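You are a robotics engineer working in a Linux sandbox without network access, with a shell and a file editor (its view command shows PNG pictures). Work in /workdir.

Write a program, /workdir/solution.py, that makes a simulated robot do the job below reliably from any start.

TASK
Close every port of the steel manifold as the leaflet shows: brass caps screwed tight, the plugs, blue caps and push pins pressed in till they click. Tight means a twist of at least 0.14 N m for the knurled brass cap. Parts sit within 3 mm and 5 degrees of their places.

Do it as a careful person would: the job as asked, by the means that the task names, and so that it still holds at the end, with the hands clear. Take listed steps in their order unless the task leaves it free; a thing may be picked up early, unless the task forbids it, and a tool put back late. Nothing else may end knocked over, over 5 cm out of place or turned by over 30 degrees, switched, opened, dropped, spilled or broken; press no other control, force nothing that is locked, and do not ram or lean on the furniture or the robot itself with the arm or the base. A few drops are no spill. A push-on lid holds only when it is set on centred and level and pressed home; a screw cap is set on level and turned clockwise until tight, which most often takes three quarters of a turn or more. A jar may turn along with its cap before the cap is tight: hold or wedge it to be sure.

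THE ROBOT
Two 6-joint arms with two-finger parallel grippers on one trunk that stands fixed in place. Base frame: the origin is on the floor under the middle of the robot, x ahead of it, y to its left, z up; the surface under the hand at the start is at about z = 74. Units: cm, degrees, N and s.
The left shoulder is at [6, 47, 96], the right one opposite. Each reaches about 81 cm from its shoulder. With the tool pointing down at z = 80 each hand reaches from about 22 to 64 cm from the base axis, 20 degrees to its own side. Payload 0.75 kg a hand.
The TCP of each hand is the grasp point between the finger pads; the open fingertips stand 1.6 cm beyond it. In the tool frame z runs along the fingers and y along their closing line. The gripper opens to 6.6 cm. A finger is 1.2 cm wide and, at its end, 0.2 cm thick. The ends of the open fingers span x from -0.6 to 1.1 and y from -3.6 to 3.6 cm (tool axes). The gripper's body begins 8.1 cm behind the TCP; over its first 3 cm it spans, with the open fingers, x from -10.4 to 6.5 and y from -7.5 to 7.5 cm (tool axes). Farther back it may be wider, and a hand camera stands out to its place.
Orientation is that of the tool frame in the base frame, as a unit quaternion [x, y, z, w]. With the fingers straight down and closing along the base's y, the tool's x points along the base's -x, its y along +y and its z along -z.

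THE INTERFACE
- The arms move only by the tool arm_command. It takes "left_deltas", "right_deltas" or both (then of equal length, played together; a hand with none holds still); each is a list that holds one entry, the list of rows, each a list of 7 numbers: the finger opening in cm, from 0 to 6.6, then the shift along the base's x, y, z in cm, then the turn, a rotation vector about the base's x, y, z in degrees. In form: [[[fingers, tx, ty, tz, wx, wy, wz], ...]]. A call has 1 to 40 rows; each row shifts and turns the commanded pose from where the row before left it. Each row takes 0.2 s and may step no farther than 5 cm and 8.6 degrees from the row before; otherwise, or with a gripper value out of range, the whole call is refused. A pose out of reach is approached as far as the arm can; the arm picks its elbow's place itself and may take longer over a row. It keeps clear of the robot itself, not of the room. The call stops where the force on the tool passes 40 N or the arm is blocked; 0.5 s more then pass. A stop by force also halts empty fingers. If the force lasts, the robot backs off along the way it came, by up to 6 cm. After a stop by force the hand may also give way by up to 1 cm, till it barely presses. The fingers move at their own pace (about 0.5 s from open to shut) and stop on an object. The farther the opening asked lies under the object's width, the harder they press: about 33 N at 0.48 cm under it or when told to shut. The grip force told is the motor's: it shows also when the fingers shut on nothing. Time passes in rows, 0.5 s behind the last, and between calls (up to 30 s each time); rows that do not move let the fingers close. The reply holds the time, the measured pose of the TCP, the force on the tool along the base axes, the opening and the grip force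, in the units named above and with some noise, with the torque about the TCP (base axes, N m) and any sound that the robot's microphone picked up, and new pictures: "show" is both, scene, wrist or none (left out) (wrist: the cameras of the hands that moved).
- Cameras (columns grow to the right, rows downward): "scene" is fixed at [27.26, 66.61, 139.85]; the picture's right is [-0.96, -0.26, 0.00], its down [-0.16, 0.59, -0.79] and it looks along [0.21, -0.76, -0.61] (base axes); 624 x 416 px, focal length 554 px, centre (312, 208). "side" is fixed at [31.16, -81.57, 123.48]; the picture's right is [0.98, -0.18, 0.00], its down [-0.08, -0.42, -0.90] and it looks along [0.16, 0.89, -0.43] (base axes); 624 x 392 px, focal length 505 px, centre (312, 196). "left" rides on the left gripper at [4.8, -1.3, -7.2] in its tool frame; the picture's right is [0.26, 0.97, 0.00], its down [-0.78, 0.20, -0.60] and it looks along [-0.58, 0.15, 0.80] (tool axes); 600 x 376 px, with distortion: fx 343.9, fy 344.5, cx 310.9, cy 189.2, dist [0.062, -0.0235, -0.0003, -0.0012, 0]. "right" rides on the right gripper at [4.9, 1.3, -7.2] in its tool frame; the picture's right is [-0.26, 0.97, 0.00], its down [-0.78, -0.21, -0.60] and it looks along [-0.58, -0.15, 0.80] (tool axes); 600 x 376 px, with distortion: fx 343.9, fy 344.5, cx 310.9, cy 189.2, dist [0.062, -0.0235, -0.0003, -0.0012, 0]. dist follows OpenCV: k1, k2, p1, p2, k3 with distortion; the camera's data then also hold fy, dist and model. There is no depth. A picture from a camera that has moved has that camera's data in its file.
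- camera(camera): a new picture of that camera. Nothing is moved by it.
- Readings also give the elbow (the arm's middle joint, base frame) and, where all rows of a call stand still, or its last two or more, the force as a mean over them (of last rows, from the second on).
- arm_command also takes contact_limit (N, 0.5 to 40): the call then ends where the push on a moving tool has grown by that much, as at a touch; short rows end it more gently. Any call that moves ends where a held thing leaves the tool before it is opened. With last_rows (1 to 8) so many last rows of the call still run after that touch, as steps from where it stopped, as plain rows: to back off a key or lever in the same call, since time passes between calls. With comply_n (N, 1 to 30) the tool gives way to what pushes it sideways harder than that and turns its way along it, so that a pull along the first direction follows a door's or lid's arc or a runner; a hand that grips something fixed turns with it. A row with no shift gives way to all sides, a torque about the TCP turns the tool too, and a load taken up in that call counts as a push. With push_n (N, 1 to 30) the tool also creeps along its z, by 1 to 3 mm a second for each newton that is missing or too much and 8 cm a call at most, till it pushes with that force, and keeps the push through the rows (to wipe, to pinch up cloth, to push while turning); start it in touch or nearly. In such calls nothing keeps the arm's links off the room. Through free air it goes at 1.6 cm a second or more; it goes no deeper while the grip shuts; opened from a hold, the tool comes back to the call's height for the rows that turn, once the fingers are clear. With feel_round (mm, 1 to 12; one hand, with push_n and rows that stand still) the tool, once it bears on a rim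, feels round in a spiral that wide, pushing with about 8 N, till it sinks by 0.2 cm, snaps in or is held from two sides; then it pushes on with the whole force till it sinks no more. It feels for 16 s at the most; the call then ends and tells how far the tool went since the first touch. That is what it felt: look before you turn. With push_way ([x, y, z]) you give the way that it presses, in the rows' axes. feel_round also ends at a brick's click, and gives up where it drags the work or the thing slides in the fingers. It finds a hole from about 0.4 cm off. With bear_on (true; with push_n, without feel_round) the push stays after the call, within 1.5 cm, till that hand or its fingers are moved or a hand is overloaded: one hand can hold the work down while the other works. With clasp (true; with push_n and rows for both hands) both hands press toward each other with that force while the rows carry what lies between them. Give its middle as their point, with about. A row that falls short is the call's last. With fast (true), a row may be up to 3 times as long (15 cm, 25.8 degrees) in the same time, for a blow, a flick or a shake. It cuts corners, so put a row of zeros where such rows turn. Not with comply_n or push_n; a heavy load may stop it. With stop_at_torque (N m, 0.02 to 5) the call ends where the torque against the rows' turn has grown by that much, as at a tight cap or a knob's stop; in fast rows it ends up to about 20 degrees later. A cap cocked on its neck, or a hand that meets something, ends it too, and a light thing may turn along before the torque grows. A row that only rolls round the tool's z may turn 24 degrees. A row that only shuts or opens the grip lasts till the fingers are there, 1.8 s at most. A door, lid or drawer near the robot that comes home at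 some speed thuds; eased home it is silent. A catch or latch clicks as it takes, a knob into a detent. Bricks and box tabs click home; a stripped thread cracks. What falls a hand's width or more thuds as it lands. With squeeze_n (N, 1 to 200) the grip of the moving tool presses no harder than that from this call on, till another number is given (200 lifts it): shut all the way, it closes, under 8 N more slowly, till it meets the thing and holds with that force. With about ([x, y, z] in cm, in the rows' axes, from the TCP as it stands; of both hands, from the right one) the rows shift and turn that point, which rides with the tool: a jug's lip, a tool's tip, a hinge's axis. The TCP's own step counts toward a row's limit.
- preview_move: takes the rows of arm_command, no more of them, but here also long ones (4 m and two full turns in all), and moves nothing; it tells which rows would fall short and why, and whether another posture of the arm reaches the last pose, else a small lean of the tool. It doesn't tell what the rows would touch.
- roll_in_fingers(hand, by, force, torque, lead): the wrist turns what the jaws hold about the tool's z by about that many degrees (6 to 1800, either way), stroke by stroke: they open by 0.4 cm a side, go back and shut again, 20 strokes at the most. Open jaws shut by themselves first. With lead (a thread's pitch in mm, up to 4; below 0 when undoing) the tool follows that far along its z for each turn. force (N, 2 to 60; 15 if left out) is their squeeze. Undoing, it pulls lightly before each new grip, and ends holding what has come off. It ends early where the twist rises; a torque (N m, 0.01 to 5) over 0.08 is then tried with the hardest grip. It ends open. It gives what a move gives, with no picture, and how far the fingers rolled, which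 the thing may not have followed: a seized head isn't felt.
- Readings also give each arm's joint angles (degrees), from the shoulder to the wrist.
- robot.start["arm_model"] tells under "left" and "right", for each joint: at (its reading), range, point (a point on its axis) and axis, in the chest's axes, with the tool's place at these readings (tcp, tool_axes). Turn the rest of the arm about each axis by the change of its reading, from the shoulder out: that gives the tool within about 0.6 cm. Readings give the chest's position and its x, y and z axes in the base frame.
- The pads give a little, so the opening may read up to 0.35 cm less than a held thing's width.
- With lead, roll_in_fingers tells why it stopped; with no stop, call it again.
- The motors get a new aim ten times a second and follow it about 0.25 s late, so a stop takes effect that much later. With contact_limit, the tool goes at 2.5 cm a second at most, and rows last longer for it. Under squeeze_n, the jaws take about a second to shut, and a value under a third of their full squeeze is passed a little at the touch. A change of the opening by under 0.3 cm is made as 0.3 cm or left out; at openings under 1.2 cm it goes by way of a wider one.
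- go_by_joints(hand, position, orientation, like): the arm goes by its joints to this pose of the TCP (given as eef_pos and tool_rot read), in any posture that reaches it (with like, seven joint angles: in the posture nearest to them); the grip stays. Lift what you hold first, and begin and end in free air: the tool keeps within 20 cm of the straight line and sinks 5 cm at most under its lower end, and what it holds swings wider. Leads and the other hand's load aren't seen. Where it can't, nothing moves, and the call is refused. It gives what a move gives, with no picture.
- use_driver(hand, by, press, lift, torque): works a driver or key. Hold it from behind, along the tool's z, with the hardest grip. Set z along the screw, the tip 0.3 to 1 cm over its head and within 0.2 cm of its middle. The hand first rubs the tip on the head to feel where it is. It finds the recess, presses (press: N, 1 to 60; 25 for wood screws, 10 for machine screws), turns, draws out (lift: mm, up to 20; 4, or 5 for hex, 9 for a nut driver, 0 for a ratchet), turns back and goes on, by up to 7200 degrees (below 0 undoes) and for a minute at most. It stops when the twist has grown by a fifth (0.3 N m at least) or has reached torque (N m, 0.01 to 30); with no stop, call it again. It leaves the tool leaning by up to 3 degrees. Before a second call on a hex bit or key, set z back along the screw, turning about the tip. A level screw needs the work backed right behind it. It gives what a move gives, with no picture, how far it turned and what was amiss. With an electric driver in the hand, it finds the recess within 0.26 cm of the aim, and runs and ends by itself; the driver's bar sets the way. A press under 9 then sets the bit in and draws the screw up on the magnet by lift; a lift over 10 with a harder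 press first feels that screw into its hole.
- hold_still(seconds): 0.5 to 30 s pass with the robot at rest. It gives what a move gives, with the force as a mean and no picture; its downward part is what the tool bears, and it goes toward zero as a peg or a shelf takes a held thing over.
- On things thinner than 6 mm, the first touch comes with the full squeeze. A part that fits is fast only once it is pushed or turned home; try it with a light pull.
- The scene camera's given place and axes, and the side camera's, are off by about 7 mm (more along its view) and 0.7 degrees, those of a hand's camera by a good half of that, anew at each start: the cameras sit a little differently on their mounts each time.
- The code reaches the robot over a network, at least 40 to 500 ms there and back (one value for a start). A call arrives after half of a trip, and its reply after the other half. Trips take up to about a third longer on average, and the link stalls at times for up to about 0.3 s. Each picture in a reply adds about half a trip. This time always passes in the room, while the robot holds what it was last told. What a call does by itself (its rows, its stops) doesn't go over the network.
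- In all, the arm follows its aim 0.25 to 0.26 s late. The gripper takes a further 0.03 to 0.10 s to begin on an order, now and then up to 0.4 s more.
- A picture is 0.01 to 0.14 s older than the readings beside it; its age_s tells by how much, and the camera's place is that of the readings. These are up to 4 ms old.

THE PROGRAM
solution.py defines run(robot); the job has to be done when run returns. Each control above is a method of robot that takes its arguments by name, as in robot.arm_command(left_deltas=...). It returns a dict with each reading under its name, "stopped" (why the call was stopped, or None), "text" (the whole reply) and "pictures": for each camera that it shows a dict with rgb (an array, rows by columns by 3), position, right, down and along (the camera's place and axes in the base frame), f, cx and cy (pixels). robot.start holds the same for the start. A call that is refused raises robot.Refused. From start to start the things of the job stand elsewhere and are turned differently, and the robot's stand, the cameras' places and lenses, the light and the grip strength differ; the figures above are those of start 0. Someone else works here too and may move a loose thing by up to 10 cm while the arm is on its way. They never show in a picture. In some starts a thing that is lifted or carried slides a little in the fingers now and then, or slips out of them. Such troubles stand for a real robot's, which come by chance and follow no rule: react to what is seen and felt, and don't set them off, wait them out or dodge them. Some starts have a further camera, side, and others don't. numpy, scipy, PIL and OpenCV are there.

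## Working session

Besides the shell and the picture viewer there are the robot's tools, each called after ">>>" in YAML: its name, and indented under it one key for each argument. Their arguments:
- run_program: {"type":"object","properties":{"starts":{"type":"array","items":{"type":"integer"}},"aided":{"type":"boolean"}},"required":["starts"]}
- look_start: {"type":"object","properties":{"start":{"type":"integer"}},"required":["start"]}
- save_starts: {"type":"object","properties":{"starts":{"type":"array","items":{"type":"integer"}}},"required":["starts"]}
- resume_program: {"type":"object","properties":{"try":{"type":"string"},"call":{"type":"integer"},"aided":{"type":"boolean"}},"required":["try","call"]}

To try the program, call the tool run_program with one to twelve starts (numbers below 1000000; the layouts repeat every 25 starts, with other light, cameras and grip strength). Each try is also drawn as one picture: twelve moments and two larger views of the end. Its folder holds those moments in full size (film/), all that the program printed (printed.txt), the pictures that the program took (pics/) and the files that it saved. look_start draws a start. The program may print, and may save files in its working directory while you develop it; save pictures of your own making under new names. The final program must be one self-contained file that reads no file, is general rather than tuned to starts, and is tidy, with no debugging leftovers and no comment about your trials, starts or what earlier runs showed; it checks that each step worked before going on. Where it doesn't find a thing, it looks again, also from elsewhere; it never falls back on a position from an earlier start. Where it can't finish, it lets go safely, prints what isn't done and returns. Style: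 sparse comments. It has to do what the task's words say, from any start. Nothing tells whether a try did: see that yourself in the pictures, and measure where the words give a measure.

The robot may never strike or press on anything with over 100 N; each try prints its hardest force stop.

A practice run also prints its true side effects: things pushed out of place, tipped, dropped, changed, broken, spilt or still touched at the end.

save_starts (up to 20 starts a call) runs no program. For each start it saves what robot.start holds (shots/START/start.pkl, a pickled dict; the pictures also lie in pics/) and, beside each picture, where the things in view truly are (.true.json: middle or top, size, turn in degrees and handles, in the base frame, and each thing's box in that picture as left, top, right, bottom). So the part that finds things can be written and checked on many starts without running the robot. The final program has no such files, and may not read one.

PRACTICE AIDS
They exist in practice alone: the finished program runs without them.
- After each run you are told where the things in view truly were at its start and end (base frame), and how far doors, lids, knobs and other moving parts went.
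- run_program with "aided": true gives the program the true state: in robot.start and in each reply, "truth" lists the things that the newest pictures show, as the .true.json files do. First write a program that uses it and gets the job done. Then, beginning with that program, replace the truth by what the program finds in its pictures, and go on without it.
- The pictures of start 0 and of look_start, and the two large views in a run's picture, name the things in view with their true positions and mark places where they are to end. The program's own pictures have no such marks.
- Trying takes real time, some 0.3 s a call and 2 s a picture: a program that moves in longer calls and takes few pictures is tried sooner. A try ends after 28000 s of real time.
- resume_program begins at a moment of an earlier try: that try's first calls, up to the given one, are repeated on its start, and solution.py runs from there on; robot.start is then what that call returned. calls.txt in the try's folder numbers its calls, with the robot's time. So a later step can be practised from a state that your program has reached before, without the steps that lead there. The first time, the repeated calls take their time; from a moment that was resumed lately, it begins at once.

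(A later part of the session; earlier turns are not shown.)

```bash
cd /workdir; ls; ls dev tmp; wc -l dev/*.py; cat dev/mk; cat dev/p1.py
```

```text
dev
dev_018
pics
runs
shots
solution.py
start0
tmp
dev:
base.py
cal.py
cam.py
e1.py
e2.py
e3.py
e4.py
e5.py
e6.py
e7.py
e8.py
hook.py
k2_.py
k_.py
kin.py
kin2.py
mk
old
p1.py
p2.py
p3.py
p4.py
p5.py
state.py
t1.py
x.py
x1.py

tmp:
a.png
b.png
ba.pkl
ba.py
c.py
ck.py
cl.py
cov.py
dt.py
dt2.py
f.py
fg.py
fg2.py
ins
j.py
k.py
k2.py
lay.py
lg.py
m.py
nook.py
nook2.py
o.py
o1.txt
o2.txt
pl.py
prof.py
q.py
rp.py
sd
st.py
sv.py
sz.py
tr.py
tr2.py
z.py
    22 dev/base.py
    26 dev/cal.py
    19 dev/cam.py
    29 dev/e1.py
    19 dev/e2.py
    56 dev/e3.py
    47 dev/e4.py
    10 dev/e5.py
    14 dev/e6.py
    26 dev/e7.py
    31 dev/e8.py
    46 dev/hook.py
    15 dev/k2_.py
    22 dev/k_.py
    34 dev/kin.py
    16 dev/kin2.py
   329 dev/p1.py
   473 dev/p2.py
   145 dev/p3.py
   305 dev/p4.py
   369 dev/p5.py
    14 dev/state.py
     9 dev/t1.py
   113 dev/x.py
    21 dev/x1.py
  2210 total
#!/bin/bash
cd /workdir/dev; cat "$@" hook.py > ../solution.py
"""Closes every port of the steel manifold, in the order of its leaflet.

Units are cm, degrees and N. The hand cameras are tied to the fingers by the fingers' outline
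and to the room by the manifold's edges; a Kalman filter learns from these how far each arm
truly is from its readings.
"""
from copy import copy
from functools import lru_cache

import cv2
import numpy as np
from scipy.spatial import ConvexHull
from scipy.spatial.transform import Rotation

UP = np.array([0.0, 0.0, 1.0])
HANDS = ("left", "right")


class Trouble(Exception):
    """A step did not work."""


# ---------------------------------------------------------------- geometry

def vec(*values):
    return np.array(values, float)


def norm(v):
    return float(np.linalg.norm(v))


def unit(v):
    return v / np.maximum(np.linalg.norm(v, axis=-1, keepdims=True), 1e-9)


def wrap(angle, period=360.0):
    return (angle + period / 2) % period - period / 2


def turn(v):
    return cv2.Rodrigues(np.radians(np.asarray(v, float)))[0]


def turn_of(R):
    return Rotation.from_matrix(R).as_rotvec(degrees=True)


def rx(a):
    return turn((a, 0, 0))


def ry(a):
    return turn((0, a, 0))


def rz(a):
    return turn((0, 0, a))


def heading(v):
    return float(np.degrees(np.arctan2(v[1], v[0])))


def lean(way, tilt, roll=0.0):
    """Fingers down, leaning by tilt toward the heading way, closing line rolled off the level."""
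    return rz(way) @ rx(roll) @ ry(-tilt) @ np.diag([-1.0, 1.0, -1.0])


def slope(f, x, step=1e-3):
    base = f(x)
    return base, np.stack([(f(x + step * e) - base) / step for e in np.eye(len(x))], -1)


def segment(a, b, count, ends=(0.0, 1.0)):
    a, b = np.asarray(a, float), np.asarray(b, float)
    s = ends[0] + (ends[1] - ends[0]) * (np.arange(count) + 0.5) / count
    return a + s[:, None] * (b - a), np.tile(unit(b - a), (count, 1))


def circle(centre, radius, count):
    a = np.arange(count) * 2 * np.pi / count
    return (np.asarray(centre, float) + radius * np.c_[np.cos(a), np.sin(a), 0 * a],
            np.c_[-np.sin(a), np.cos(a), 0 * a])


def edge_set(pieces):
    """Joins (points, tangents, sign) pieces; the sign tells which side is brighter, 0 either."""
    return (np.concatenate([p[0] for p in pieces]), np.concatenate([p[1] for p in pieces]),
            np.concatenate([np.full(len(p[0]), p[2]) for p in pieces]))


def corners(xs, ys, zs):
    return np.array([(x, y, z) for x in xs for y in ys for z in zs], float)


def lathe(*rings):
    """The corners of a round convex body, from (height, radius) pairs."""
    return np.concatenate([circle((0, 0, z), radius, 36)[0] for z, radius in rings])


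# ---------------------------------------------------------------- the things

# The manifold's frame: origin in the middle of its top, x toward the leaflet.
HALF_DEPTH, HALF_LENGTH, THICKNESS = 6.25, 12.0, 4.5
PLATE = vec(3.0, 0.0, 0.39)


def manifold_edges():
    pieces = []

    def outline(points, sign):
        for a, b in zip(points, points[1:] + points[:1]):
            pieces.append((*segment(a, b, int(norm(np.subtract(a, b)) / 0.4)), sign))

    def level(x, depth, length, z):
        return [(x - depth, -length, z), (x + depth, -length, z), (x + depth, length, z), (x - depth, length, z)]

    outline(level(0, 6.254, 12.0, 0), 1)
    outline(level(PLATE[0], 1.993, 3.09, PLATE[2]), 0)
    outline([(-6.27, 7.515, -3.11), (-6.27, -7.515, -3.11), (-6.27, -7.515, -1.495), (-6.27, 7.515, -1.495)], 1)
    for y in (-3.6, 0.0, 3.6):
        pieces.append((*circle((-3.2, y, 0), 0.816, 20), 0))
    for side in (-1, 1):
        pieces.append((*circle((3.005, side * 9.805, 0), 1.26, 28), 0))
        pieces.append((*circle((2.98, side * 2.2, PLATE[2]), 0.398, 12), -1))
    return edge_set(pieces)


MANIFOLD_EDGES = manifold_edges()


class Kind:
    """A kind of part.

    bodies are convex and stand about its foot; tint is the colour mix that shows it. It is gripped
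    across width, the fingertips low over its foot. Fallen, it lies at one of the tilts in rests,
    and is gripped at the height waist.
    """

    def __init__(self, name, bodies, tint, width, low, waist, rests):
        self.name, self.bodies, self.tint = name, bodies, np.array(tint, np.float32)
        self.width, self.low, self.waist, self.rests = width, low, waist, rests
        self.points = np.concatenate(bodies)
        self.girth, self.height = 2 * self.points[:, 1].max(), self.points[:, 2].max()
        self.radius = np.linalg.norm(self.points[:, :2], axis=1).max()
        self.oblong = self.radius > 3


def cap(radius, height, bevel):
    return [lathe((0, radius), (height - bevel, radius), (height, radius - bevel))]


def plug(base, flange, knob):
    return [lathe((0, base - 0.15), (0.15, base), (1.1, base)), lathe((1.1, flange), (1.32, flange)),
            lathe((1.32, knob), (2.49, knob), (2.56, knob - 0.07))]


BRASS = Kind("brass cap", cap(1.245, 1.84, 0.15), (1, 0, -1), 2.46, 0.45, 0.92, (0, 90, 180))
BLUE = Kind("blue cap", cap(1.19, 1.7, 0.1), (0, -1, 1), 2.38, 0.45, 0.9, (0, 90, 180))
RED = Kind("red plug", plug(1.165, 1.55, 0.75), (1, -1, 0), 1.5, 1.68, 1.21, (0, 68, 124, 180))
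YELLOW = Kind("yellow plug", plug(0.71, 1.095, 0.58), (1, 0, -1), 1.16, 1.62, 1.21, (0, 68, 114, 180))
PIN = Kind("push pin", [lathe((-1.9, 0.2), (-1.68, 0.4), (0, 0.4))] + cap(0.705, 1.15, 0.08),
           ((0.1, 0.7, -0.35), (0.1, -0.7, -0.35), (0.1, 0, 0.7)), 1.35, 0.35, 0.55, (80, 90, 180))
COVER = Kind("cover", [corners((-3.45, 3.45), (-2.35, 2.35), (0, 1.4))], (0, -1, 0), 4.7, 0.35, 0.7, (0, 90, 180))
HOLDER = Kind("pin holder", [corners((-4.5, 4.5), (-2, 2), (0, 2.6))], (1, 0, -1), 4.0, 1.0, 1.3, (0,))


class Part:
    """A part and its pose (t, R)."""

    def __init__(self, kind, t, R=np.eye(3)):
        self.kind, self.t, self.R = kind, np.array(t, float), R

    @property
    def middle(self):
        return self.t + self.kind.waist * self.R[:, 2]

    @property
    def tilt(self):
        return float(np.degrees(np.arccos(np.clip(self.R[2, 2], -1, 1))))

    def bodies(self):
        return [self.t + body @ self.R.T for body in self.kind.bodies]

    def within(self, t, R):
        return Part(self.kind, R.T @ (self.t - t), R.T @ self.R)

    def carried(self, t, R):
        return Part(self.kind, t + R @ self.t, R @ self.R)


def resting(kind, spot, R):
    """A part with the turn R that touches the level of a spot from above."""
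    return Part(kind, spot - np.r_[kind.waist * R[:2, 2], (kind.points @ R[2]).min()], R)


class Port:
    """A place on the manifold: the part as it sits there, and how far it sinks from its first touch."""

    def __init__(self, name, kind, x, y, seat, depth):
        self.name, self.kind, self.depth = name, kind, depth
        self.swing = 45.0 * (kind is BRASS)
        self.seat = Part(kind, (x, y, seat), rz(90))
        self.stud = []
        if kind in (BRASS, BLUE):
            self.stud = [vec(x, y, 0) + body for body in (lathe((0, 1.25), (0.7, 1.25)),
                                                          lathe((0.7, 0.9), (seat + depth, 0.9)))]


STEPS = ([Port("M1", BRASS, -3.2, 9.6, 0.8, 1.2), Port("M2", BRASS, -3.2, -9.6, 0.8, 1.2)],
         [Port("valve face", COVER, 3.0, 0.0, 0.0, 0.39)],
         [Port("right pin hole", PIN, 3.0, -2.2, 1.4, 1.9), Port("left pin hole", PIN, 3.0, 2.2, 1.4, 1.9)],
         [Port("X", BLUE, 3.0, 6.0, 0.8, 1.4), Port("Y", BLUE, 3.0, -6.0, 0.8, 1.4)],
         [Port("P", RED, 3.0, 9.8, -1.1, 1.1), Port("T", RED, 3.0, -9.8, -1.1, 1.1)],
         [Port("A", YELLOW, -3.2, 3.6, -1.1, 1.1), Port("L", YELLOW, -3.2, 0.0, -1.1, 1.1),
          Port("B", YELLOW, -3.2, -3.6, -1.1, 1.1)])
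PORTS = [port for step in STEPS for port in step]


# ---------------------------------------------------------------- the gripper

def finger_edges(width):
    pieces = []
    for side in (-1, 1):
        def at(x, out, z):
            return x, side * (width / 2 + out), z
        pieces += [(*segment(at(1.511, 1.817, -2), at(0.797, 0.338, 1.5), 24, (0, 0.95)), -side),
                   (*segment(at(0.75, -0.005, 1.754), at(-0.218, -0.005, 1.74), 8, (0.12, 0.85)), -side),
                   (*segment(at(-0.218, -0.005, 1.74), at(-1.93, 0.47, -3), 30, (0.03, 1)), -side)]
    return edge_set(pieces)


def finger_hulls(width):
    hulls = []
    for side in (-1, 1):
        def block(xs, outs, z):
            return corners(xs, [side * (width / 2 + out) for out in outs], [z])
        root = block((-2.0, 1.8), (0.35, 2.35), -3.2)
        hulls += [np.r_[block((-0.22, 0.75), (0, 0.24), 1.75), root],
                  np.r_[root, block((-2.5, 2.9), (0.2, 3.0), -3.7), block((-2.5, 3.0), (0.2, 3.4), -6.0)]]
    return hulls


@lru_cache(maxsize=64)
def gripper_points(hand, width):
    """Points that fill the gripper, in the tool's frame."""
    def block(xs, ys, z):
        return corners(xs, ys, [z]).reshape(2, 2, 3)

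    def solid(front, back, spacing):
        points = np.array([front, back])
        for axis in range(3):
            a, b = np.take(points, 0, axis), np.take(points, 1, axis)
            points = np.linspace(a, b, int(np.abs(b - a).max() / spacing) + 2, axis=axis)
        return points.reshape(-1, 3)

    def box(xs, ys, zs, spacing):
        return solid(block(xs, ys, zs[0]), block(xs, ys, zs[1]), spacing)

    eye = camera_mount(hand)[0][1]
    pieces = [box((-3.2, 3.2), (-7.5, 7.5), (-8.1, -11), 1.3), box((-4.5, 4.5), (-4.5, 4.5), (-11, -22), 2.5),
              box((4.3, 6.5), (eye - 1, eye + 1), (-7.05, -8.8), 0.8), box((-10.4, -6), (-2.5, 2.5), (-8, -13), 2)]
    for side in (-1, 1):
        tip, root, base, end = (block(xs, [side * (width / 2 + out) for out in outs], z) for xs, outs, z in (
            ((-0.22, 0.75), (0, 0.24), 1.75), ((-2, 1.8), (0.35, 2.35), -3.2), ((-2.5, 2.9), (0.2, 3), -3.7),
            ((-2.5, 3), (0.2, 3.4), -8.1)))
        pieces += [solid(tip, root, 0.7), solid(base, end, 1.1)]
    return np.concatenate(pieces)


def camera_mount(hand):
    side = 1 if hand == "right" else -1
    along = unit(vec(-0.5765, -side * 0.1525, 0.8027))
    right = vec(-side * 0.256, 0.9667, 0)
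    right = unit(right - right @ along * along)
    return vec(4.82, side * 1.28, -7.25), np.array([right, np.cross(along, right), along]).T


class Chain:
    """An arm's kinematics. Joints: swivel, shoulder, elbow, forearm roll, wrist pitch, tool roll."""

    CRANK = 11.23
    FLANGE = np.array([[0.0, 0, 1], [0, 1, 0], [-1, 0, 0]])

    def __init__(self, model, chest):
        points = np.array(model["point"], float)
        self.shoulder = points[1] + np.round(chest, 1)
        self.upper, self.fore = norm(points[3] - points[1]), norm(points[5] - points[3])
        self.hand = norm(model["tcp"] - points[5])

    def frames(self, q):
        swivel = rz(q[0])
        elbow = self.shoulder + self.upper * (swivel @ ry(q[1] + self.CRANK - 90))[:, 0]
        fore = swivel @ ry(q[1] + q[2] - 90)
        wrist = elbow + self.fore * fore[:, 0]
        hand = fore @ rx(q[3]) @ ry(q[4])
        axes = np.array([UP, swivel[:, 1], swivel[:, 1], fore[:, 0], hand[:, 1], hand[:, 0]])
        pivots = np.array([self.shoulder, self.shoulder, elbow, wrist, wrist, wrist])
        return wrist + self.hand * hand[:, 0], hand @ rx(q[5]) @ self.FLANGE, axes, pivots

    def pose(self, q):
        return self.frames(q)[:2]

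    def levers(self, q):
        """Each joint's torque (N m) for a newton along each axis at the TCP."""
        p, _, axes, pivots = self.frames(q)
        return np.cross(axes, p - pivots) / 100

    def wrist_distance(self, p, R):
        return norm(p - self.hand * R[:, 2] - self.shoulder)

    def joints(self, p, R):
        w = p - self.hand * R[:, 2] - self.shoulder
        a, b = self.upper, self.fore
        d = min(norm(w), a + b - 1e-6)
        rise = np.degrees(np.arctan2(w[2], norm(w[:2])) + np.arccos((a * a + d * d - b * b) / (2 * a * d)))
        bend = np.degrees(np.arccos((d * d - a * a - b * b) / (2 * a * b)))
        fore = rz(heading(w)) @ ry(bend - rise)
        z = fore.T @ R[:, 2]
        twist, pitch = np.degrees(np.arctan2(z[1], -z[2])), np.degrees(np.arccos(np.clip(z[0], -1, 1)))
        y = (fore @ rx(twist) @ ry(pitch)).T @ R[:, 1]
        return vec(heading(w), 90 - rise - self.CRANK, bend + self.CRANK, twist, pitch,
                   np.degrees(np.arctan2(y[2], y[1])))

    def way_to(self, p):
        return heading(np.asarray(p)[:2] - self.shoulder[:2])
```

```bash
cd /workdir; cat dev/p2.py
```

```text
# ---------------------------------------------------------------- pictures

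def sample(image, uv):
    uv = np.asarray(uv, np.float32)
    flat = uv.reshape(-1, uv.shape[-2], 2)
    out = cv2.remap(image, flat[..., 0], flat[..., 1], cv2.INTER_LINEAR, borderMode=cv2.BORDER_REPLICATE)
    return out.reshape(uv.shape[:-1] + image.shape[2:])


class View:
    """A picture with its lens and its camera's pose (t, R) in the room."""

    def __init__(self, picture):
        self.rgb = np.asarray(picture["rgb"], np.float32)
        self.grey = cv2.cvtColor(self.rgb, cv2.COLOR_RGB2GRAY)
        self.size = vec(*self.grey.shape[::-1])
        self.focal = vec(picture["f"], picture.get("fy", picture["f"]))
        self.centre = vec(picture["cx"], picture["cy"])
        self.dist = np.array(picture.get("dist", np.zeros(5)), float)
        self.t = np.array(picture["position"], float)
        self.R = np.array([picture["right"], picture["down"], picture["along"]], float).T
        self.hidden = np.zeros(self.grey.shape, bool)
        self.screens = []

    def pixels(self, c):
        depth = np.maximum(c[..., 2], 0.05)
        x, y = c[..., 0] / depth, c[..., 1] / depth
        k1, k2, p1, p2, k3 = self.dist
        r = np.minimum(x * x + y * y, 2.0)
        gain = 1 + r * (k1 + r * (k2 + r * k3))
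        xx, yy, xy = np.minimum(x * x, 2), np.minimum(y * y, 2), np.clip(x * y, -1, 1)
        return np.stack([x * gain + 2 * p1 * xy + p2 * (r + 2 * xx),
                         y * gain + p1 * (r + 2 * yy) + 2 * p2 * xy], -1) * self.focal + self.centre

    def local(self, points):
        return (np.asarray(points, float) - self.t) @ self.R

    def project(self, points):
        return self.pixels(self.local(points))

    def on_level(self, uv, z):
        ideal = (np.asarray(uv, float).reshape(-1, 1, 2) - self.centre) / self.focal
        ideal = cv2.undistortPoints(ideal, np.eye(3), self.dist).reshape(-1, 2)
        rays = np.c_[ideal, np.ones(len(ideal))] @ self.R.T
        return self.t + rays * ((z - self.t[2]) / np.minimum(rays[:, 2], -1e-3))[:, None]

    def shows(self, uv, border=3):
        return np.all((uv >= border) & (uv <= self.size - 1 - border), -1)

    def screen(self, hulls, grow=2):
        """Notes convex bodies (camera frame) that hide what lies behind them."""
        for hull in hulls:
            mask = self.silhouette([hull], grow)
            if mask.any():
                self.hidden = self.hidden | mask
                self.screens = self.screens + [np.unique(ConvexHull(hull).equations.round(6), axis=0)]

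    def behind(self, bodies):
        """This view with further screens, given in the room's frame."""
        view = copy(self)
        view.screen([self.local(body) for body in bodies])
        return view

    def sees(self, points, margin=0.07):
        """Which points (camera frame) are in the picture and behind no screen."""
        clear = self.shows(self.pixels(points)) & (points[:, 2] > 1.5)
        for planes in self.screens:
            rate = points @ planes[:, :3].T
            cut = (margin - planes[:, 3]) / np.where(np.abs(rate) < 1e-9, 1e-9, rate)
            enter = np.where(rate < 0, cut, 0).max(1)
            clear &= enter >= np.where(rate >= 0, cut, 1).min(1).clip(max=1)
        return clear

    def silhouette(self, hulls, grow=0):
        """The mask of convex bodies given by their corners in the camera's frame."""
        mask = np.zeros(self.grey.shape, np.uint8)
        for hull in hulls:
            if hull[:, 2].max() > 0.5:
                uv = np.clip(self.pixels(hull), -8000, 8000) * 8
                cv2.fillConvexPoly(mask, cv2.convexHull(np.rint(uv).astype(np.int32)), 1, cv2.LINE_8, 3)
        return cv2.dilate(mask, np.ones((2 * grow + 1,) * 2, np.uint8)) > 0


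def normals(view, points, tangents):
    uv = view.pixels(points)
    along = unit(view.pixels(points + 0.01 * tangents) - uv)
    return uv, along, np.c_[along[:, 1], -along[:, 0]]


def find_edges(view, image, points, tangents, sign, reach, least):
    """Looks across each model edge for the nearest strong step in the image."""
    uv, along, across = normals(view, points, tangents)
    s = np.arange(-reach - 1, reach + 1.01, 0.5)
    line = uv[:, None] + s[None, :, None] * across[:, None]
    profile = sum(sample(image, line + k * along[:, None]) for k in (-1, 0, 1)) / 3
    step = profile[:, 2:] - profile[:, :-2]
    if image.ndim == 3:
        step = np.linalg.norm(step, axis=-1)
    else:
        step = np.where(sign[:, None] == 0, np.abs(step), step * sign[:, None])
    s, rows = s[1:-1], np.arange(len(uv))
    k = np.argmax((step * np.exp(-0.5 * (s / reach) ** 2))[:, 1:-1], 1) + 1
    a, b, c = step[rows, k - 1], step[rows, k], step[rows, k + 1]
    shift = s[k] + 0.5 * np.clip(0.5 * (a - c) / np.minimum(a - 2 * b + c, -1e-6), -1, 1)
    visible = view.sees(points)
    return visible, visible & (b > least) & (b >= a) & (b >= c), uv + across * shift[:, None], across


class Fit:
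    """Fits an outline to a picture.

    outline(x) gives the edges in the thing's frame, place(x) that frame's (t, R) in the camera's.
    x has a prior of zero with the given covariance.
    """

    NOISE = 0.7

    def __init__(self, view, image, outline, place, covariance, reaches, start=None, least=5.0):
        prior = np.linalg.inv(covariance)
        x = np.zeros(len(prior)) if start is None else np.array(start, float)
        self.covariance, self.hits, self.share = covariance, 0, 0.0
        for reach in reaches:
            points, tangents, sign = outline(x)
            if not len(points):
                break
            t, R = place(x)
            visible, found, uv, across = find_edges(view, image, t + points @ R.T, tangents @ R.T, sign, reach, least)

            def misses(y):
                t, R = place(y)
                return np.sum((view.pixels(t + points[found] @ R.T) - uv[found]) * across[found], 1)

            scale = max(0.6, reach / 4)
            miss, J = slope(misses, x)
            move = np.zeros(len(x))
            for k in range(8):
                weight = 1 / (1 + ((miss + J @ move) / (scale * (3 if k < 2 else 1))) ** 2) / self.NOISE ** 2
                information = prior + J.T @ (J * weight[:, None])
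                move = -np.linalg.solve(information, prior @ x + J.T @ (weight * miss))
            x = x + move
            self.covariance = np.linalg.inv(information)
            self.hits = int(np.sum(np.abs(misses(x)) < 1.0))
            self.share = self.hits / max(int(visible.sum()), 1)
        self.x = x


def outline_of(view, bodies, t, R, spacing=3.0):
    """The edges of convex bodies that bound their joint silhouette, given their pose in the camera."""
    rims = []
    for body in bodies:
        uv = view.pixels(t + body @ R.T).astype(np.float32)
        order = cv2.convexHull(uv, returnPoints=False)[:, 0]
        order = np.r_[order, order[0]]
        rims.append((body[order], uv[order]))
    pieces = []
    for points, uv in rims:
        run = np.r_[0, np.cumsum(np.linalg.norm(np.diff(uv, axis=0), axis=1))]
        s = np.arange(0.5, run[-1], max(spacing, run[-1] / 150))
        k = np.searchsorted(run, s) - 1
        part = ((s - run[k]) / (run[k + 1] - run[k]))[:, None]
        free = np.array([all(other is uv or cv2.pointPolygonTest(other, at, True) < -1.5 for _, other in rims)
                         for at in (uv[k] + part * (uv[k + 1] - uv[k])).tolist()], bool)
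        sides = points[k + 1] - points[k]
        pieces.append(((points[k] + part * sides)[free], unit(sides)[free], -1))
    return edge_set(pieces)


def fit_part(view, part, shift, twist, reaches, axes=np.eye(3)):
    """The part as the picture shows it; shift and twist are its leeway along the given axes."""
    kind, middle = part.kind, part.kind.height / 2 * UP

    def moved(x):
        R = turn(axes @ x[3:]) @ part.R
        return Part(kind, part.t + axes @ x[:3] + (part.R - R) @ middle, R)

    def place(x):
        seen = moved(x).within(view.t, view.R)
        return seen.t, seen.R

    image, leeway = view.rgb @ kind.tint, np.r_[shift, twist]
    starts = [np.zeros(6)] + [side * 0.8 * leeway * np.eye(6)[k] for k in range(3) if shift[k] > 0.3 for side in (-1, 1)]
    fit = max((Fit(view, image, lambda x: outline_of(view, kind.bodies, *place(x)), place, np.diag(leeway ** 2), reaches, x)
               for x in starts), key=lambda fit: fit.hits * fit.share)
    return moved(fit.x), fit


def greenness(rgb):
    return 3 * (rgb[..., 1] - (rgb[..., 0] + rgb[..., 2]) / 2) / (rgb.sum(-1) + 30)


def steel_map(view):
    """+1 for bare bright grey, -1 for the green mat, else 0."""
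    rgb = cv2.GaussianBlur(view.rgb, (0, 0), 1.0)
    green, bright = greenness(rgb), rgb.max(-1)
    greenish = (green > 0.1) & (rgb[..., 1] >= bright)
    if greenish.mean() < 0.01:
        return np.zeros_like(green)
    mat = greenish & (green > 0.45 * np.median(green[greenish]))
    steel = ~mat & (bright > 0.8 * np.median(bright[mat])) & (rgb.min(-1) > 0.72 * bright)
    return (steel.astype(np.float32) - mat) * ~view.hidden


def search_manifold(views, centre, span, yaws, scales=(1.0,), cell=0.25):
    """The best (score, middle, yaw, scale) for a grey slab on the mat, seen from above."""
    axis = np.arange(-span - 16, span + 16, cell)
    grid = centre + np.stack(np.meshgrid(axis, axis, [0.0], indexing="ij"), -1)[:, :, 0]
    plan = np.zeros(grid.shape[:2], np.float32)
    for view in views:
        uv = view.project(grid)
        plan += sample(steel_map(view), uv) * (view.shows(uv, 0) & (view.local(grid)[..., 2] > 1)) / len(views)
    near = np.arange(-16, 16.01, cell)
    patch = np.stack(np.meshgrid(near, near, [0.0], indexing="ij"), -1)[:, :, 0]
    best = (-np.inf,)
    for yaw in yaws:
        for scale in scales:
            local = np.abs(patch @ rz(yaw)) / scale
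            out = np.maximum(local[..., 0] - HALF_DEPTH, local[..., 1] - HALF_LENGTH)
            inner, rim, ring = out < 0, (out < 0) & (out > -1.2), (out >= 0) & (out < 1.2)
            mould = 0.2 * inner / inner.sum() + 0.35 * rim / rim.sum() - 0.45 * ring / ring.sum()
            score = cv2.matchTemplate(plan, mould.astype(np.float32), cv2.TM_CCORR)
            i, j = np.unravel_index(np.argmax(score), score.shape)
            if score[i, j] > best[0]:
                best = (float(score[i, j]), grid[i + len(near) // 2, j + len(near) // 2], float(yaw), scale)
    return best


# ---------------------------------------------------------------- calibration

class Calibration:
    """Kalman filter over the manifold's pose and each arm's errors."""

    # Per arm: joint offsets, sag, base shift and turn, tool shift and turn, what is left over.
    SPREAD = np.r_[[1.0, 1.0, 1.0, 2.5, 2.0, 2.5], [0.4] * 3, [0.25] * 3, [0.3] * 3, [0.12] * 3, [0.3] * 3,
                   [0.03] * 3, [0.08] * 3]
    LEFT_OVER = slice(21, 27)

    def __init__(self):
        size = len(self.SPREAD)
        self.part = {hand: slice(4 + k * size, 4 + (k + 1) * size) for k, hand in enumerate(HANDS)}
        self.x = np.zeros(4 + 2 * size)
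        self.P = np.diag(np.r_[3.0, 3.0, 0.3, 5.0, self.SPREAD, self.SPREAD] ** 2)

    def manifold(self, x=None):
        x = self.x if x is None else x
        return x[:3], rz(x[3])

    def joint_offsets(self, arm):
        return self.x[self.part[arm.hand]][:6]

    def tool(self, arm, q, x=None):
        """Where the tool truly is at the joint readings q."""
        e = (self.x if x is None else x)[self.part[arm.hand]]
        load = arm.chain.levers(q)[:, 2]
        p, R = arm.chain.pose(q + e[:6] + vec(0, e[6] / 0.6, e[7] / 0.35, 0, e[8] / 0.2, 0) * load)
        base = turn(e[12:15])
        p, R = arm.chain.shoulder + base @ (p - arm.chain.shoulder) + e[9:12], base @ R
        return p + R @ e[15:18] + e[21:24], turn(e[24:27]) @ R @ turn(e[18:21])

    def seen_from(self, arm, x):
        """The manifold's pose in the hand camera's frame."""
        (p, R), (t, M) = self.tool(arm, arm.q, x), self.manifold(x)
        camera = R @ arm.mount[1]
        return camera.T @ (t - p - R @ arm.mount[0]), camera.T @ M

    def forget(self, hand, distance):
        keep = np.exp(-distance / 12.0)
        rows = np.arange(len(self.x))[self.part[hand]][self.LEFT_OVER]
        self.x[rows] *= keep
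        self.P[rows] *= keep
        self.P[:, rows] *= keep
        self.P[rows, rows] += (1 - keep ** 2) * self.SPREAD[self.LEFT_OVER] ** 2

    def loosen_manifold(self, shift):
        self.P[[0, 1, 3], [0, 1, 3]] += vec(shift, shift, 4 * shift) ** 2

    def observe(self, arm, view, reaches, guesses=(None,), least_share=0.5):
        """Fits the manifold in a hand camera's picture and learns from it."""
        t0, R0 = self.seen_from(arm, self.x)

        def place(z):
            return t0 + R0 @ z[:3], R0 @ turn(z[3:])

        def expected(x):
            t, R = self.seen_from(arm, x)
            return np.r_[R0.T @ (t - t0), turn_of(R0.T @ R)]

        H = slope(expected, self.x)[1]
        S = H @ self.P @ H.T
        fit = max((Fit(view, view.grey, lambda z: MANIFOLD_EDGES, place, S, reaches, guess) for guess in guesses),
                  key=lambda fit: fit.hits)
        say(2, 'manifold fit', fit.hits, round(fit.share, 2), fit.x)
        if fit.hits < 30 or fit.share < least_share:
            return False
        gain = self.P @ H.T @ np.linalg.inv(S)
        for _ in range(3):
            self.x = self.x + gain @ (fit.x - expected(self.x))
        self.P = self.P - gain @ (S - fit.covariance) @ gain.T
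        self.P = (self.P + self.P.T) / 2
        return True


# ---------------------------------------------------------------- an arm

class Arm:
    """One arm, moved by its true pose, with its joints' friction allowed for."""

    SLACK = vec(0.25, 0.9, 0.42, 0.05, 0.05, 0.2)
    STIFFNESS = vec(1.8, 4.0, 3.55, 0.6, 1.4, 0.35)

    def __init__(self, robot, hand, calibration):
        self.robot, self.hand, self.calibration = robot, hand, calibration
        self.chain = Chain(robot.start["arm_model"][hand], robot.start["chest position"])
        self.mount = camera_mount(hand)
        self.mirror = vec(1, 1 if hand == "left" else -1, 1)
        self.opening = 6.6
        self.sounds = ""
        self.held = self.grasp = self.q = None
        self.read(robot.start)
        self.aim = self.q - self.sag(self.q)

    def read(self, reply):
        name = self.hand + "_"
        R = Rotation.from_quat(reply[name + "tool_rot"]).as_matrix()
        p = np.array(reply[name + "eef_pos"], float)
        if self.q is not None:
            before = self.chain.pose(self.q)
            self.calibration.forget(self.hand, norm(p - before[0]) + 0.2 * norm(turn_of(R @ before[1].T)) + 0.1)
        self.q = self.chain.joints(p, R)
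        self.width = reply[name + "grip_width"]
        self.force = np.array(reply.get(name + "mean force", reply[name + "wrist_force"]), float)
        self.torque = np.array(reply[name + "torque"], float)
        self.stopped = reply.get("stopped")
        self.sounds += "".join(line for line in reply["text"].splitlines() if line.startswith("heard"))
        self.reply = reply

    def sag(self, q):
        return -vec(0, 1.85, 1.9, 0, 1.3, 0) * self.chain.levers(q)[:, 2]

    def pose(self):
        return self.calibration.tool(self, self.q)

    def joints_for(self, p, R, rounds=4):
        read_p, read_R = np.array(p, float), R
        for _ in range(rounds):
            q = self.chain.joints(read_p, read_R)
            (own_p, own_R), (true_p, true_R) = self.chain.pose(q), self.calibration.tool(self, q)
            read_p, read_R = own_p + p - true_p, R @ true_R.T @ own_R
        return self.chain.joints(read_p, read_R)

    def send(self, aims, still=1, **options):
        """Runs the joint aims as rows."""
        rows, (p, R) = [], self.chain.pose(self.aim)
        for aim in aims:
            next_p, next_R = self.chain.pose(aim)
            shift, twist = next_p - p, turn_of(next_R @ R.T)
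            count = int(max(norm(shift) / 4.8, norm(twist) / 8.3)) + 1
            rows += [[self.opening, *(shift / count), *(twist / count)]] * count
            p, R, self.aim = next_p, next_R, np.array(aim)
        rows += [[self.opening] + [0.0] * 6] * still
        rows = [[float(value) for value in row] for row in rows]
        while rows:
            now, rows = rows[:40], rows[40:]
            self.read(self.robot.arm_command(**{self.hand + "_deltas": [now]}, **options))
            if self.stopped:
                self.aim = self.q - self.sag(self.q)
                return False
        return True

    def follow(self, poses, load=None, still=1, **options):
        """Goes through true poses; load is the force that the tool is to put on what it touches."""
        start = q = self.q
        play = np.clip(self.aim + self.sag(q) - q, -self.SLACK, self.SLACK)
        aims, run = [], np.zeros(6)
        for p, R in poses:
            next_q = self.joints_for(p, R)
            step, q = next_q - q, next_q
            play = np.clip(play + 6 * step, -self.SLACK, self.SLACK)
            run = np.where(run * step > 0, run + step, step)
            push = 0 if load is None else self.chain.levers(q) @ load / self.STIFFNESS
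            aims.append(q - self.sag(q) + play + push)
        done = self.send(aims, still, **options)
        if done and load is None:
            rest = self.q - self.sag(self.q)
            dragged = (np.abs(run) > 0.3) & (np.abs(self.q - start) > 0.3)
            self.aim = np.where(dragged, rest + self.SLACK * np.sign(run),
                                np.clip(self.aim, rest - self.SLACK, rest + self.SLACK))
        return done

    def path(self, goals, step=3.0):
        poses, (p, R) = [], self.pose()
        for next_p, next_R in goals:
            twist = turn_of(next_R @ R.T)
            count = int(max(norm(next_p - p) / step, norm(twist) / (2.3 * step))) + 1
            poses += [(p + (next_p - p) * k / count, turn(twist * k / count) @ R) for k in range(1, count + 1)]
            p, R = next_p, next_R
        return poses

    def move(self, *goals, step=3.0, **options):
        if not self.follow(self.path(goals, step), **options):
            raise Trouble(f"the {self.hand} arm was stopped: {self.stopped}")

    def above(self, p, R, height):
        """A pose on a slanted way down to (p, R), along which no joint turns round."""
        side = rz(self.chain.way_to(p))[:, 1]
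        return p + height * (UP + 0.2 * side), turn(-1.5 * height * side) @ R

    def sink(self, p, R, heights):
        for height in heights:
            self.move(self.above(p, R, height), step=1.0, still=2)

    def glide(self, p, R):
        self.move((p, R), step=1.0)

    def ease(self, rise):
        """Takes the load off the tool and raises it."""
        p, R = self.pose()
        self.move((p, R), still=2)
        self.move((p + rise * UP, R), step=0.5, still=2)

    def twist(self, angle):
        """Rolls the wrist clockwise and gives the torque that this meets."""
        self.send([self.aim + vec(0, 0, 0, 0, 0, angle * k / 3) for k in (1, 2, 3)], still=2)
        return float(-self.torque @ self.pose()[1][:, 2])

    def grip(self, opening, **options):
        self.opening = opening
        self.send([], still=3, **options)

    def shut(self):
        self.grip(0.0)
        self.send([], still=4)

    def holds(self):
        return self.held is not None and -0.45 < self.width - self.grasp.width < 0.3

    def look(self):
        """A fresh picture of the hand camera, with the fingers masked."""
        self.send([], still=1, show="wrist")
        view = View(self.reply["pictures"][self.hand])
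        t, R = self.mount
        view.screen([(hull - t) @ R for hull in finger_hulls(self.width)], 4)
        self.locate(view)
        return view

    def locate(self, view):
        p, R = self.pose()
        view.t, view.R = p + R @ self.mount[0], R @ self.mount[1]

    def find_mount(self):
        """Finds the camera's true place on the gripper from the open fingers' outline."""
        view = self.look()
        view.screens = []
        t0, R0 = camera_mount(self.hand)
        edges = points, tangents, sign = finger_edges(self.width)
        across = normals(view, (points - t0) @ R0, tangents @ R0)[2] * sign[:, None]
        axis = np.arange(-1.0, 1.01, 0.09)
        shifts = np.stack(np.meshgrid(axis, axis, 1.4 * axis), -1).reshape(-1, 3)
        uv = view.pixels((points[None] - t0 - shifts[:, None]) @ R0)
        image = cv2.GaussianBlur(np.log(view.rgb[..., 1] + 20), (0, 0), 1.5)
        contrast = sample(image, uv + 3 * across) - sample(image, uv - 3 * across)
        start = np.r_[shifts[np.argmax(np.clip(contrast, -0.5, 0.5).sum(1))], 0, 0, 0]

        def place(x):
            R = R0 @ turn(x[3:])
            return -R.T @ (t0 + x[:3]), R.T

        fit = Fit(view, np.ascontiguousarray(view.rgb[..., 1]), lambda x: edges, place,
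                  np.diag(vec(0.3, 0.3, 0.45, 0.3, 0.3, 0.3) ** 2), (8, 5, 3, 2, 2), start)
        if fit.share > 0.7:
            self.mount = t0 + fit.x[:3], R0 @ turn(fit.x[3:])
        return fit.share > 0.7
```

```bash
cd /workdir; cat dev/p3.py
```

```text
# ---------------------------------------------------------------- finding the parts

MAT_COLOUR = vec(0.385, 0.495, 0.40)


def colour_masks(view):
    """Where the picture has each kind's colour, with the mat as the standard of colour."""
    rgb = cv2.GaussianBlur(view.rgb, (0, 0), 0.6)
    mat = (greenness(rgb) > 0.07) & (rgb[..., 1] >= rgb.max(-1)) & (rgb[..., 2] > 0.55 * rgb[..., 1]) & ~view.hidden
    gains = MAT_COLOUR / np.median(rgb[mat], 0) if mat.mean() > 0.02 else vec(1, 1, 1) / 255
    hue, depth, bright = cv2.split(cv2.cvtColor((rgb * gains).astype(np.float32), cv2.COLOR_RGB2HSV))

    def near(middle, span):
        return np.abs(wrap(hue - middle)) < span

    gold = near(52, 22) & (depth > 0.57) | near(78, 28) & (depth > 0.42)
    masks = {RED: near(2, 16) & (depth > 0.5), BLUE: near(220, 25) & (depth > 0.4), BRASS: gold, YELLOW: gold,
             HOLDER: near(36, 16) & (depth > 0.3) & (depth < 0.64), COVER: (depth < 0.16) & (bright < 0.35),
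             PIN: (depth < 0.2) & (bright > 0.48), None: near(128, 40) & (depth > 0.1)}
    yellowness = (hue - 45.8) / 4 + (depth - 0.75) / 0.1 + (bright - 0.76) / 0.2
    return {kind: mask & ~view.hidden for kind, mask in masks.items()}, bright, yellowness


def middle_of(mask):
    moments = cv2.moments(mask.view(np.uint8), True)
    return vec(moments["m10"], moments["m01"]) / max(moments["m00"], 1)


def match(view, blob, kind, R, table):
    """Lays a part with the turn R on the table so that it covers the blob; gives it and how well."""
    points = kind.points @ R.T
    low, high = points.min(0), points.max(0)
    level = table + (high[2] - low[2]) / 2
    aim = view.on_level(middle_of(blob), level)[0]
    part = Part(kind, aim - (low + high) / 2, R)
    for step in range(3):
        whole = view.silhouette([view.local(body) for body in part.bodies()])
        shape = whole & ~view.hidden
        if not shape.any():
            return part, 0.0
        if step < 2:
            part.t += aim - view.on_level(middle_of(shape), level)[0]
    rim = cv2.convexHull(view.project(np.concatenate(part.bodies())).astype(np.float32))[:, 0]
    in_view = min(1.0, shape.sum() / whole.sum() + 0.25, view.shows(rim, -2).mean() + 0.25)
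    return part, in_view * (shape & blob).sum() / (shape | blob).sum()


def pins_in(holder):
    return [Part(PIN, holder.t + holder.R @ vec(x, 0, HOLDER.height)) for x in (-2.2, 2.2)]


def detect(view, table):
    """The loose parts that stand in a picture, each with a score."""
    (masks, bright, yellowness), found = colour_masks(view), []
    for kinds in ((RED,), (BLUE,), (BRASS, YELLOW), (COVER,), (HOLDER,)):
        mask = masks[kinds[0]].view(np.uint8)
        if kinds[0].oblong:
            mask = cv2.morphologyEx(mask, cv2.MORPH_OPEN, np.ones((5, 5), np.uint8))
        count, labels, stats, middles = cv2.connectedComponentsWithStats(mask)
        for k in range(1, count):
            spot = view.on_level(middles[k], table + kinds[0].height / 2)[0]
            distance = norm(spot - view.t)
            size = np.sqrt(stats[k, cv2.CC_STAT_AREA]) * distance / view.focal[0] / kinds[0].radius
            if distance > 55 or not 0.8 < size < 3.2 or not view.sees(view.local(spot[None]), 0)[0]:
                continue
            blob = labels == k
            ring = (cv2.dilate(blob.view(np.uint8), np.ones((11, 11), np.uint8)) > 0) & ~blob & ~view.hidden
            if masks[None][ring].mean() < 0.15:
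                continue
            yaws = range(0, 180, 10) if kinds[0].oblong else (0,)
            bonus = 0.08 * np.median(yellowness[blob & (bright >= np.median(bright[blob]))])
            part, score = max((match(view, blob, kind, rz(yaw), table) for kind in kinds for yaw in yaws),
                              key=lambda pair: pair[1] + bonus * (pair[0].kind is YELLOW))
            if score > 0.5:
                found.append((part, score + 0.08 * (part.kind is HOLDER)))
    for holder, score in [pair for pair in found if pair[0].kind is HOLDER]:
        for pin in pins_in(holder):
            head = view.silhouette([view.local(pin.bodies()[1])]) & ~view.hidden
            if head.any() and masks[PIN][head].mean() > 0.3:
                found.append((pin, score))
    return found



def patches(view, kind, ground):
    """The blobs of a kind's colour that lie on the mat or within the mask ground."""
    masks = colour_masks(view)[0]
    mask = masks[kind].view(np.uint8)
    mask = cv2.morphologyEx(mask, cv2.MORPH_OPEN, np.ones((5, 5) if kind.oblong else (3, 3), np.uint8))
    mask = cv2.morphologyEx(mask, cv2.MORPH_CLOSE, np.ones((3, 3), np.uint8))
    for contour in cv2.findContours(mask, cv2.RETR_EXTERNAL, cv2.CHAIN_APPROX_SIMPLE)[0]:
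        if cv2.contourArea(contour) > 50:
            blob = cv2.drawContours(np.zeros_like(mask), [contour], 0, 1, -1)
            ring = (cv2.dilate(blob, np.ones((11, 11), np.uint8)) > blob) & ~view.hidden
            if ring.any() and (masks[None] | ground)[ring].mean() > 0.3:
                yield (blob > 0) & ~view.hidden


def crossing(looks):
    """Where the sight lines to the blobs of (view, blob) pairs meet."""
    rays = [unit(view.on_level(middle_of(blob), 0)[0] - view.t) for view, blob in looks]
    across = [np.eye(3) - np.outer(ray, ray) for ray in rays]
    return np.linalg.solve(sum(across), sum(A @ view.t for A, (view, _) in zip(across, looks)))


def shows_bore(view, part):
    """How plainly the end of a cap that faces the camera is its foot (above 0) or its top (below 0)."""
    part = fit_part(view, part, (0.1, 0.1, 0.05), (0.01,) * 3, (4, 3, 2))[0]
    facing = part.R[:, 2] @ unit(view.t - part.middle)
    centre = vec(0, 0, part.kind.height * (facing > 0))
    face = view.local(part.t + np.concatenate([circle(centre, r, 16)[0] for r in (0.3, 0.55, 0.8, 1.0)]) @ part.R.T)
    uv = view.pixels(face)[view.sees(face)]
    if abs(facing) < 0.3 or len(uv) < 40:
        return 0.0
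    shade = np.log(sample(view.rgb, uv).max(-1) + 10)
    unevenness = np.abs(shade - np.median(shade)).mean()
    say(1, 'bore', facing, unevenness)
    return -facing * np.clip(np.log(unevenness / 0.07 + 1e-3), -1, 1)


def pose_of(kind, looks, floors):
    """The (part, score) that best explains the blobs of (view, blob) pairs."""
    height = crossing(looks)[2] - min(kind.girth, kind.height + 0.3) / 2
    floor = min(floors + [height], key=lambda z: abs(z - height) or 0.8)

    def matches(angles):
        return [match(view, blob, kind, rz(angles[0]) @ ry(angles[1]), floor) for view, blob in looks]

    def score(angles):
        return np.mean([score for _, score in matches(angles)]) - angles[1] * 1e-5

    best = max(((way, tilt) for tilt in range(0, 181, 15) for way in range(0, 360, 20)
                if kind.oblong or 0 < tilt < 180 or not way), key=score)
    for step in (8, 4):
        best = max(((best[0] + a, np.clip(best[1] + b, 0, 180)) for a in (-step, 0, step) for b in (-step, 0, step)), key=score)
    rest = min(kind.rests, key=lambda tilt: abs(tilt - best[1]))
    say(1, 'pose', height, floor, best, score(best), rest, score((best[0], rest)))
    if score((best[0], rest)) > score(best) - 0.04:
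        best = best[0], rest
    seen = [part for part, _ in matches(best)]
    part = Part(kind, np.mean([part.t for part in seen], 0), seen[0].R)
    if kind in (BRASS, BLUE) and sum(shows_bore(view, one) for (view, _), one in zip(looks, seen)) < 0:
        part = Part(kind, part.t + kind.height * part.R[:, 2], rz(best[0] + 180) @ ry(180 - best[1]))
    return part, score(best)
```

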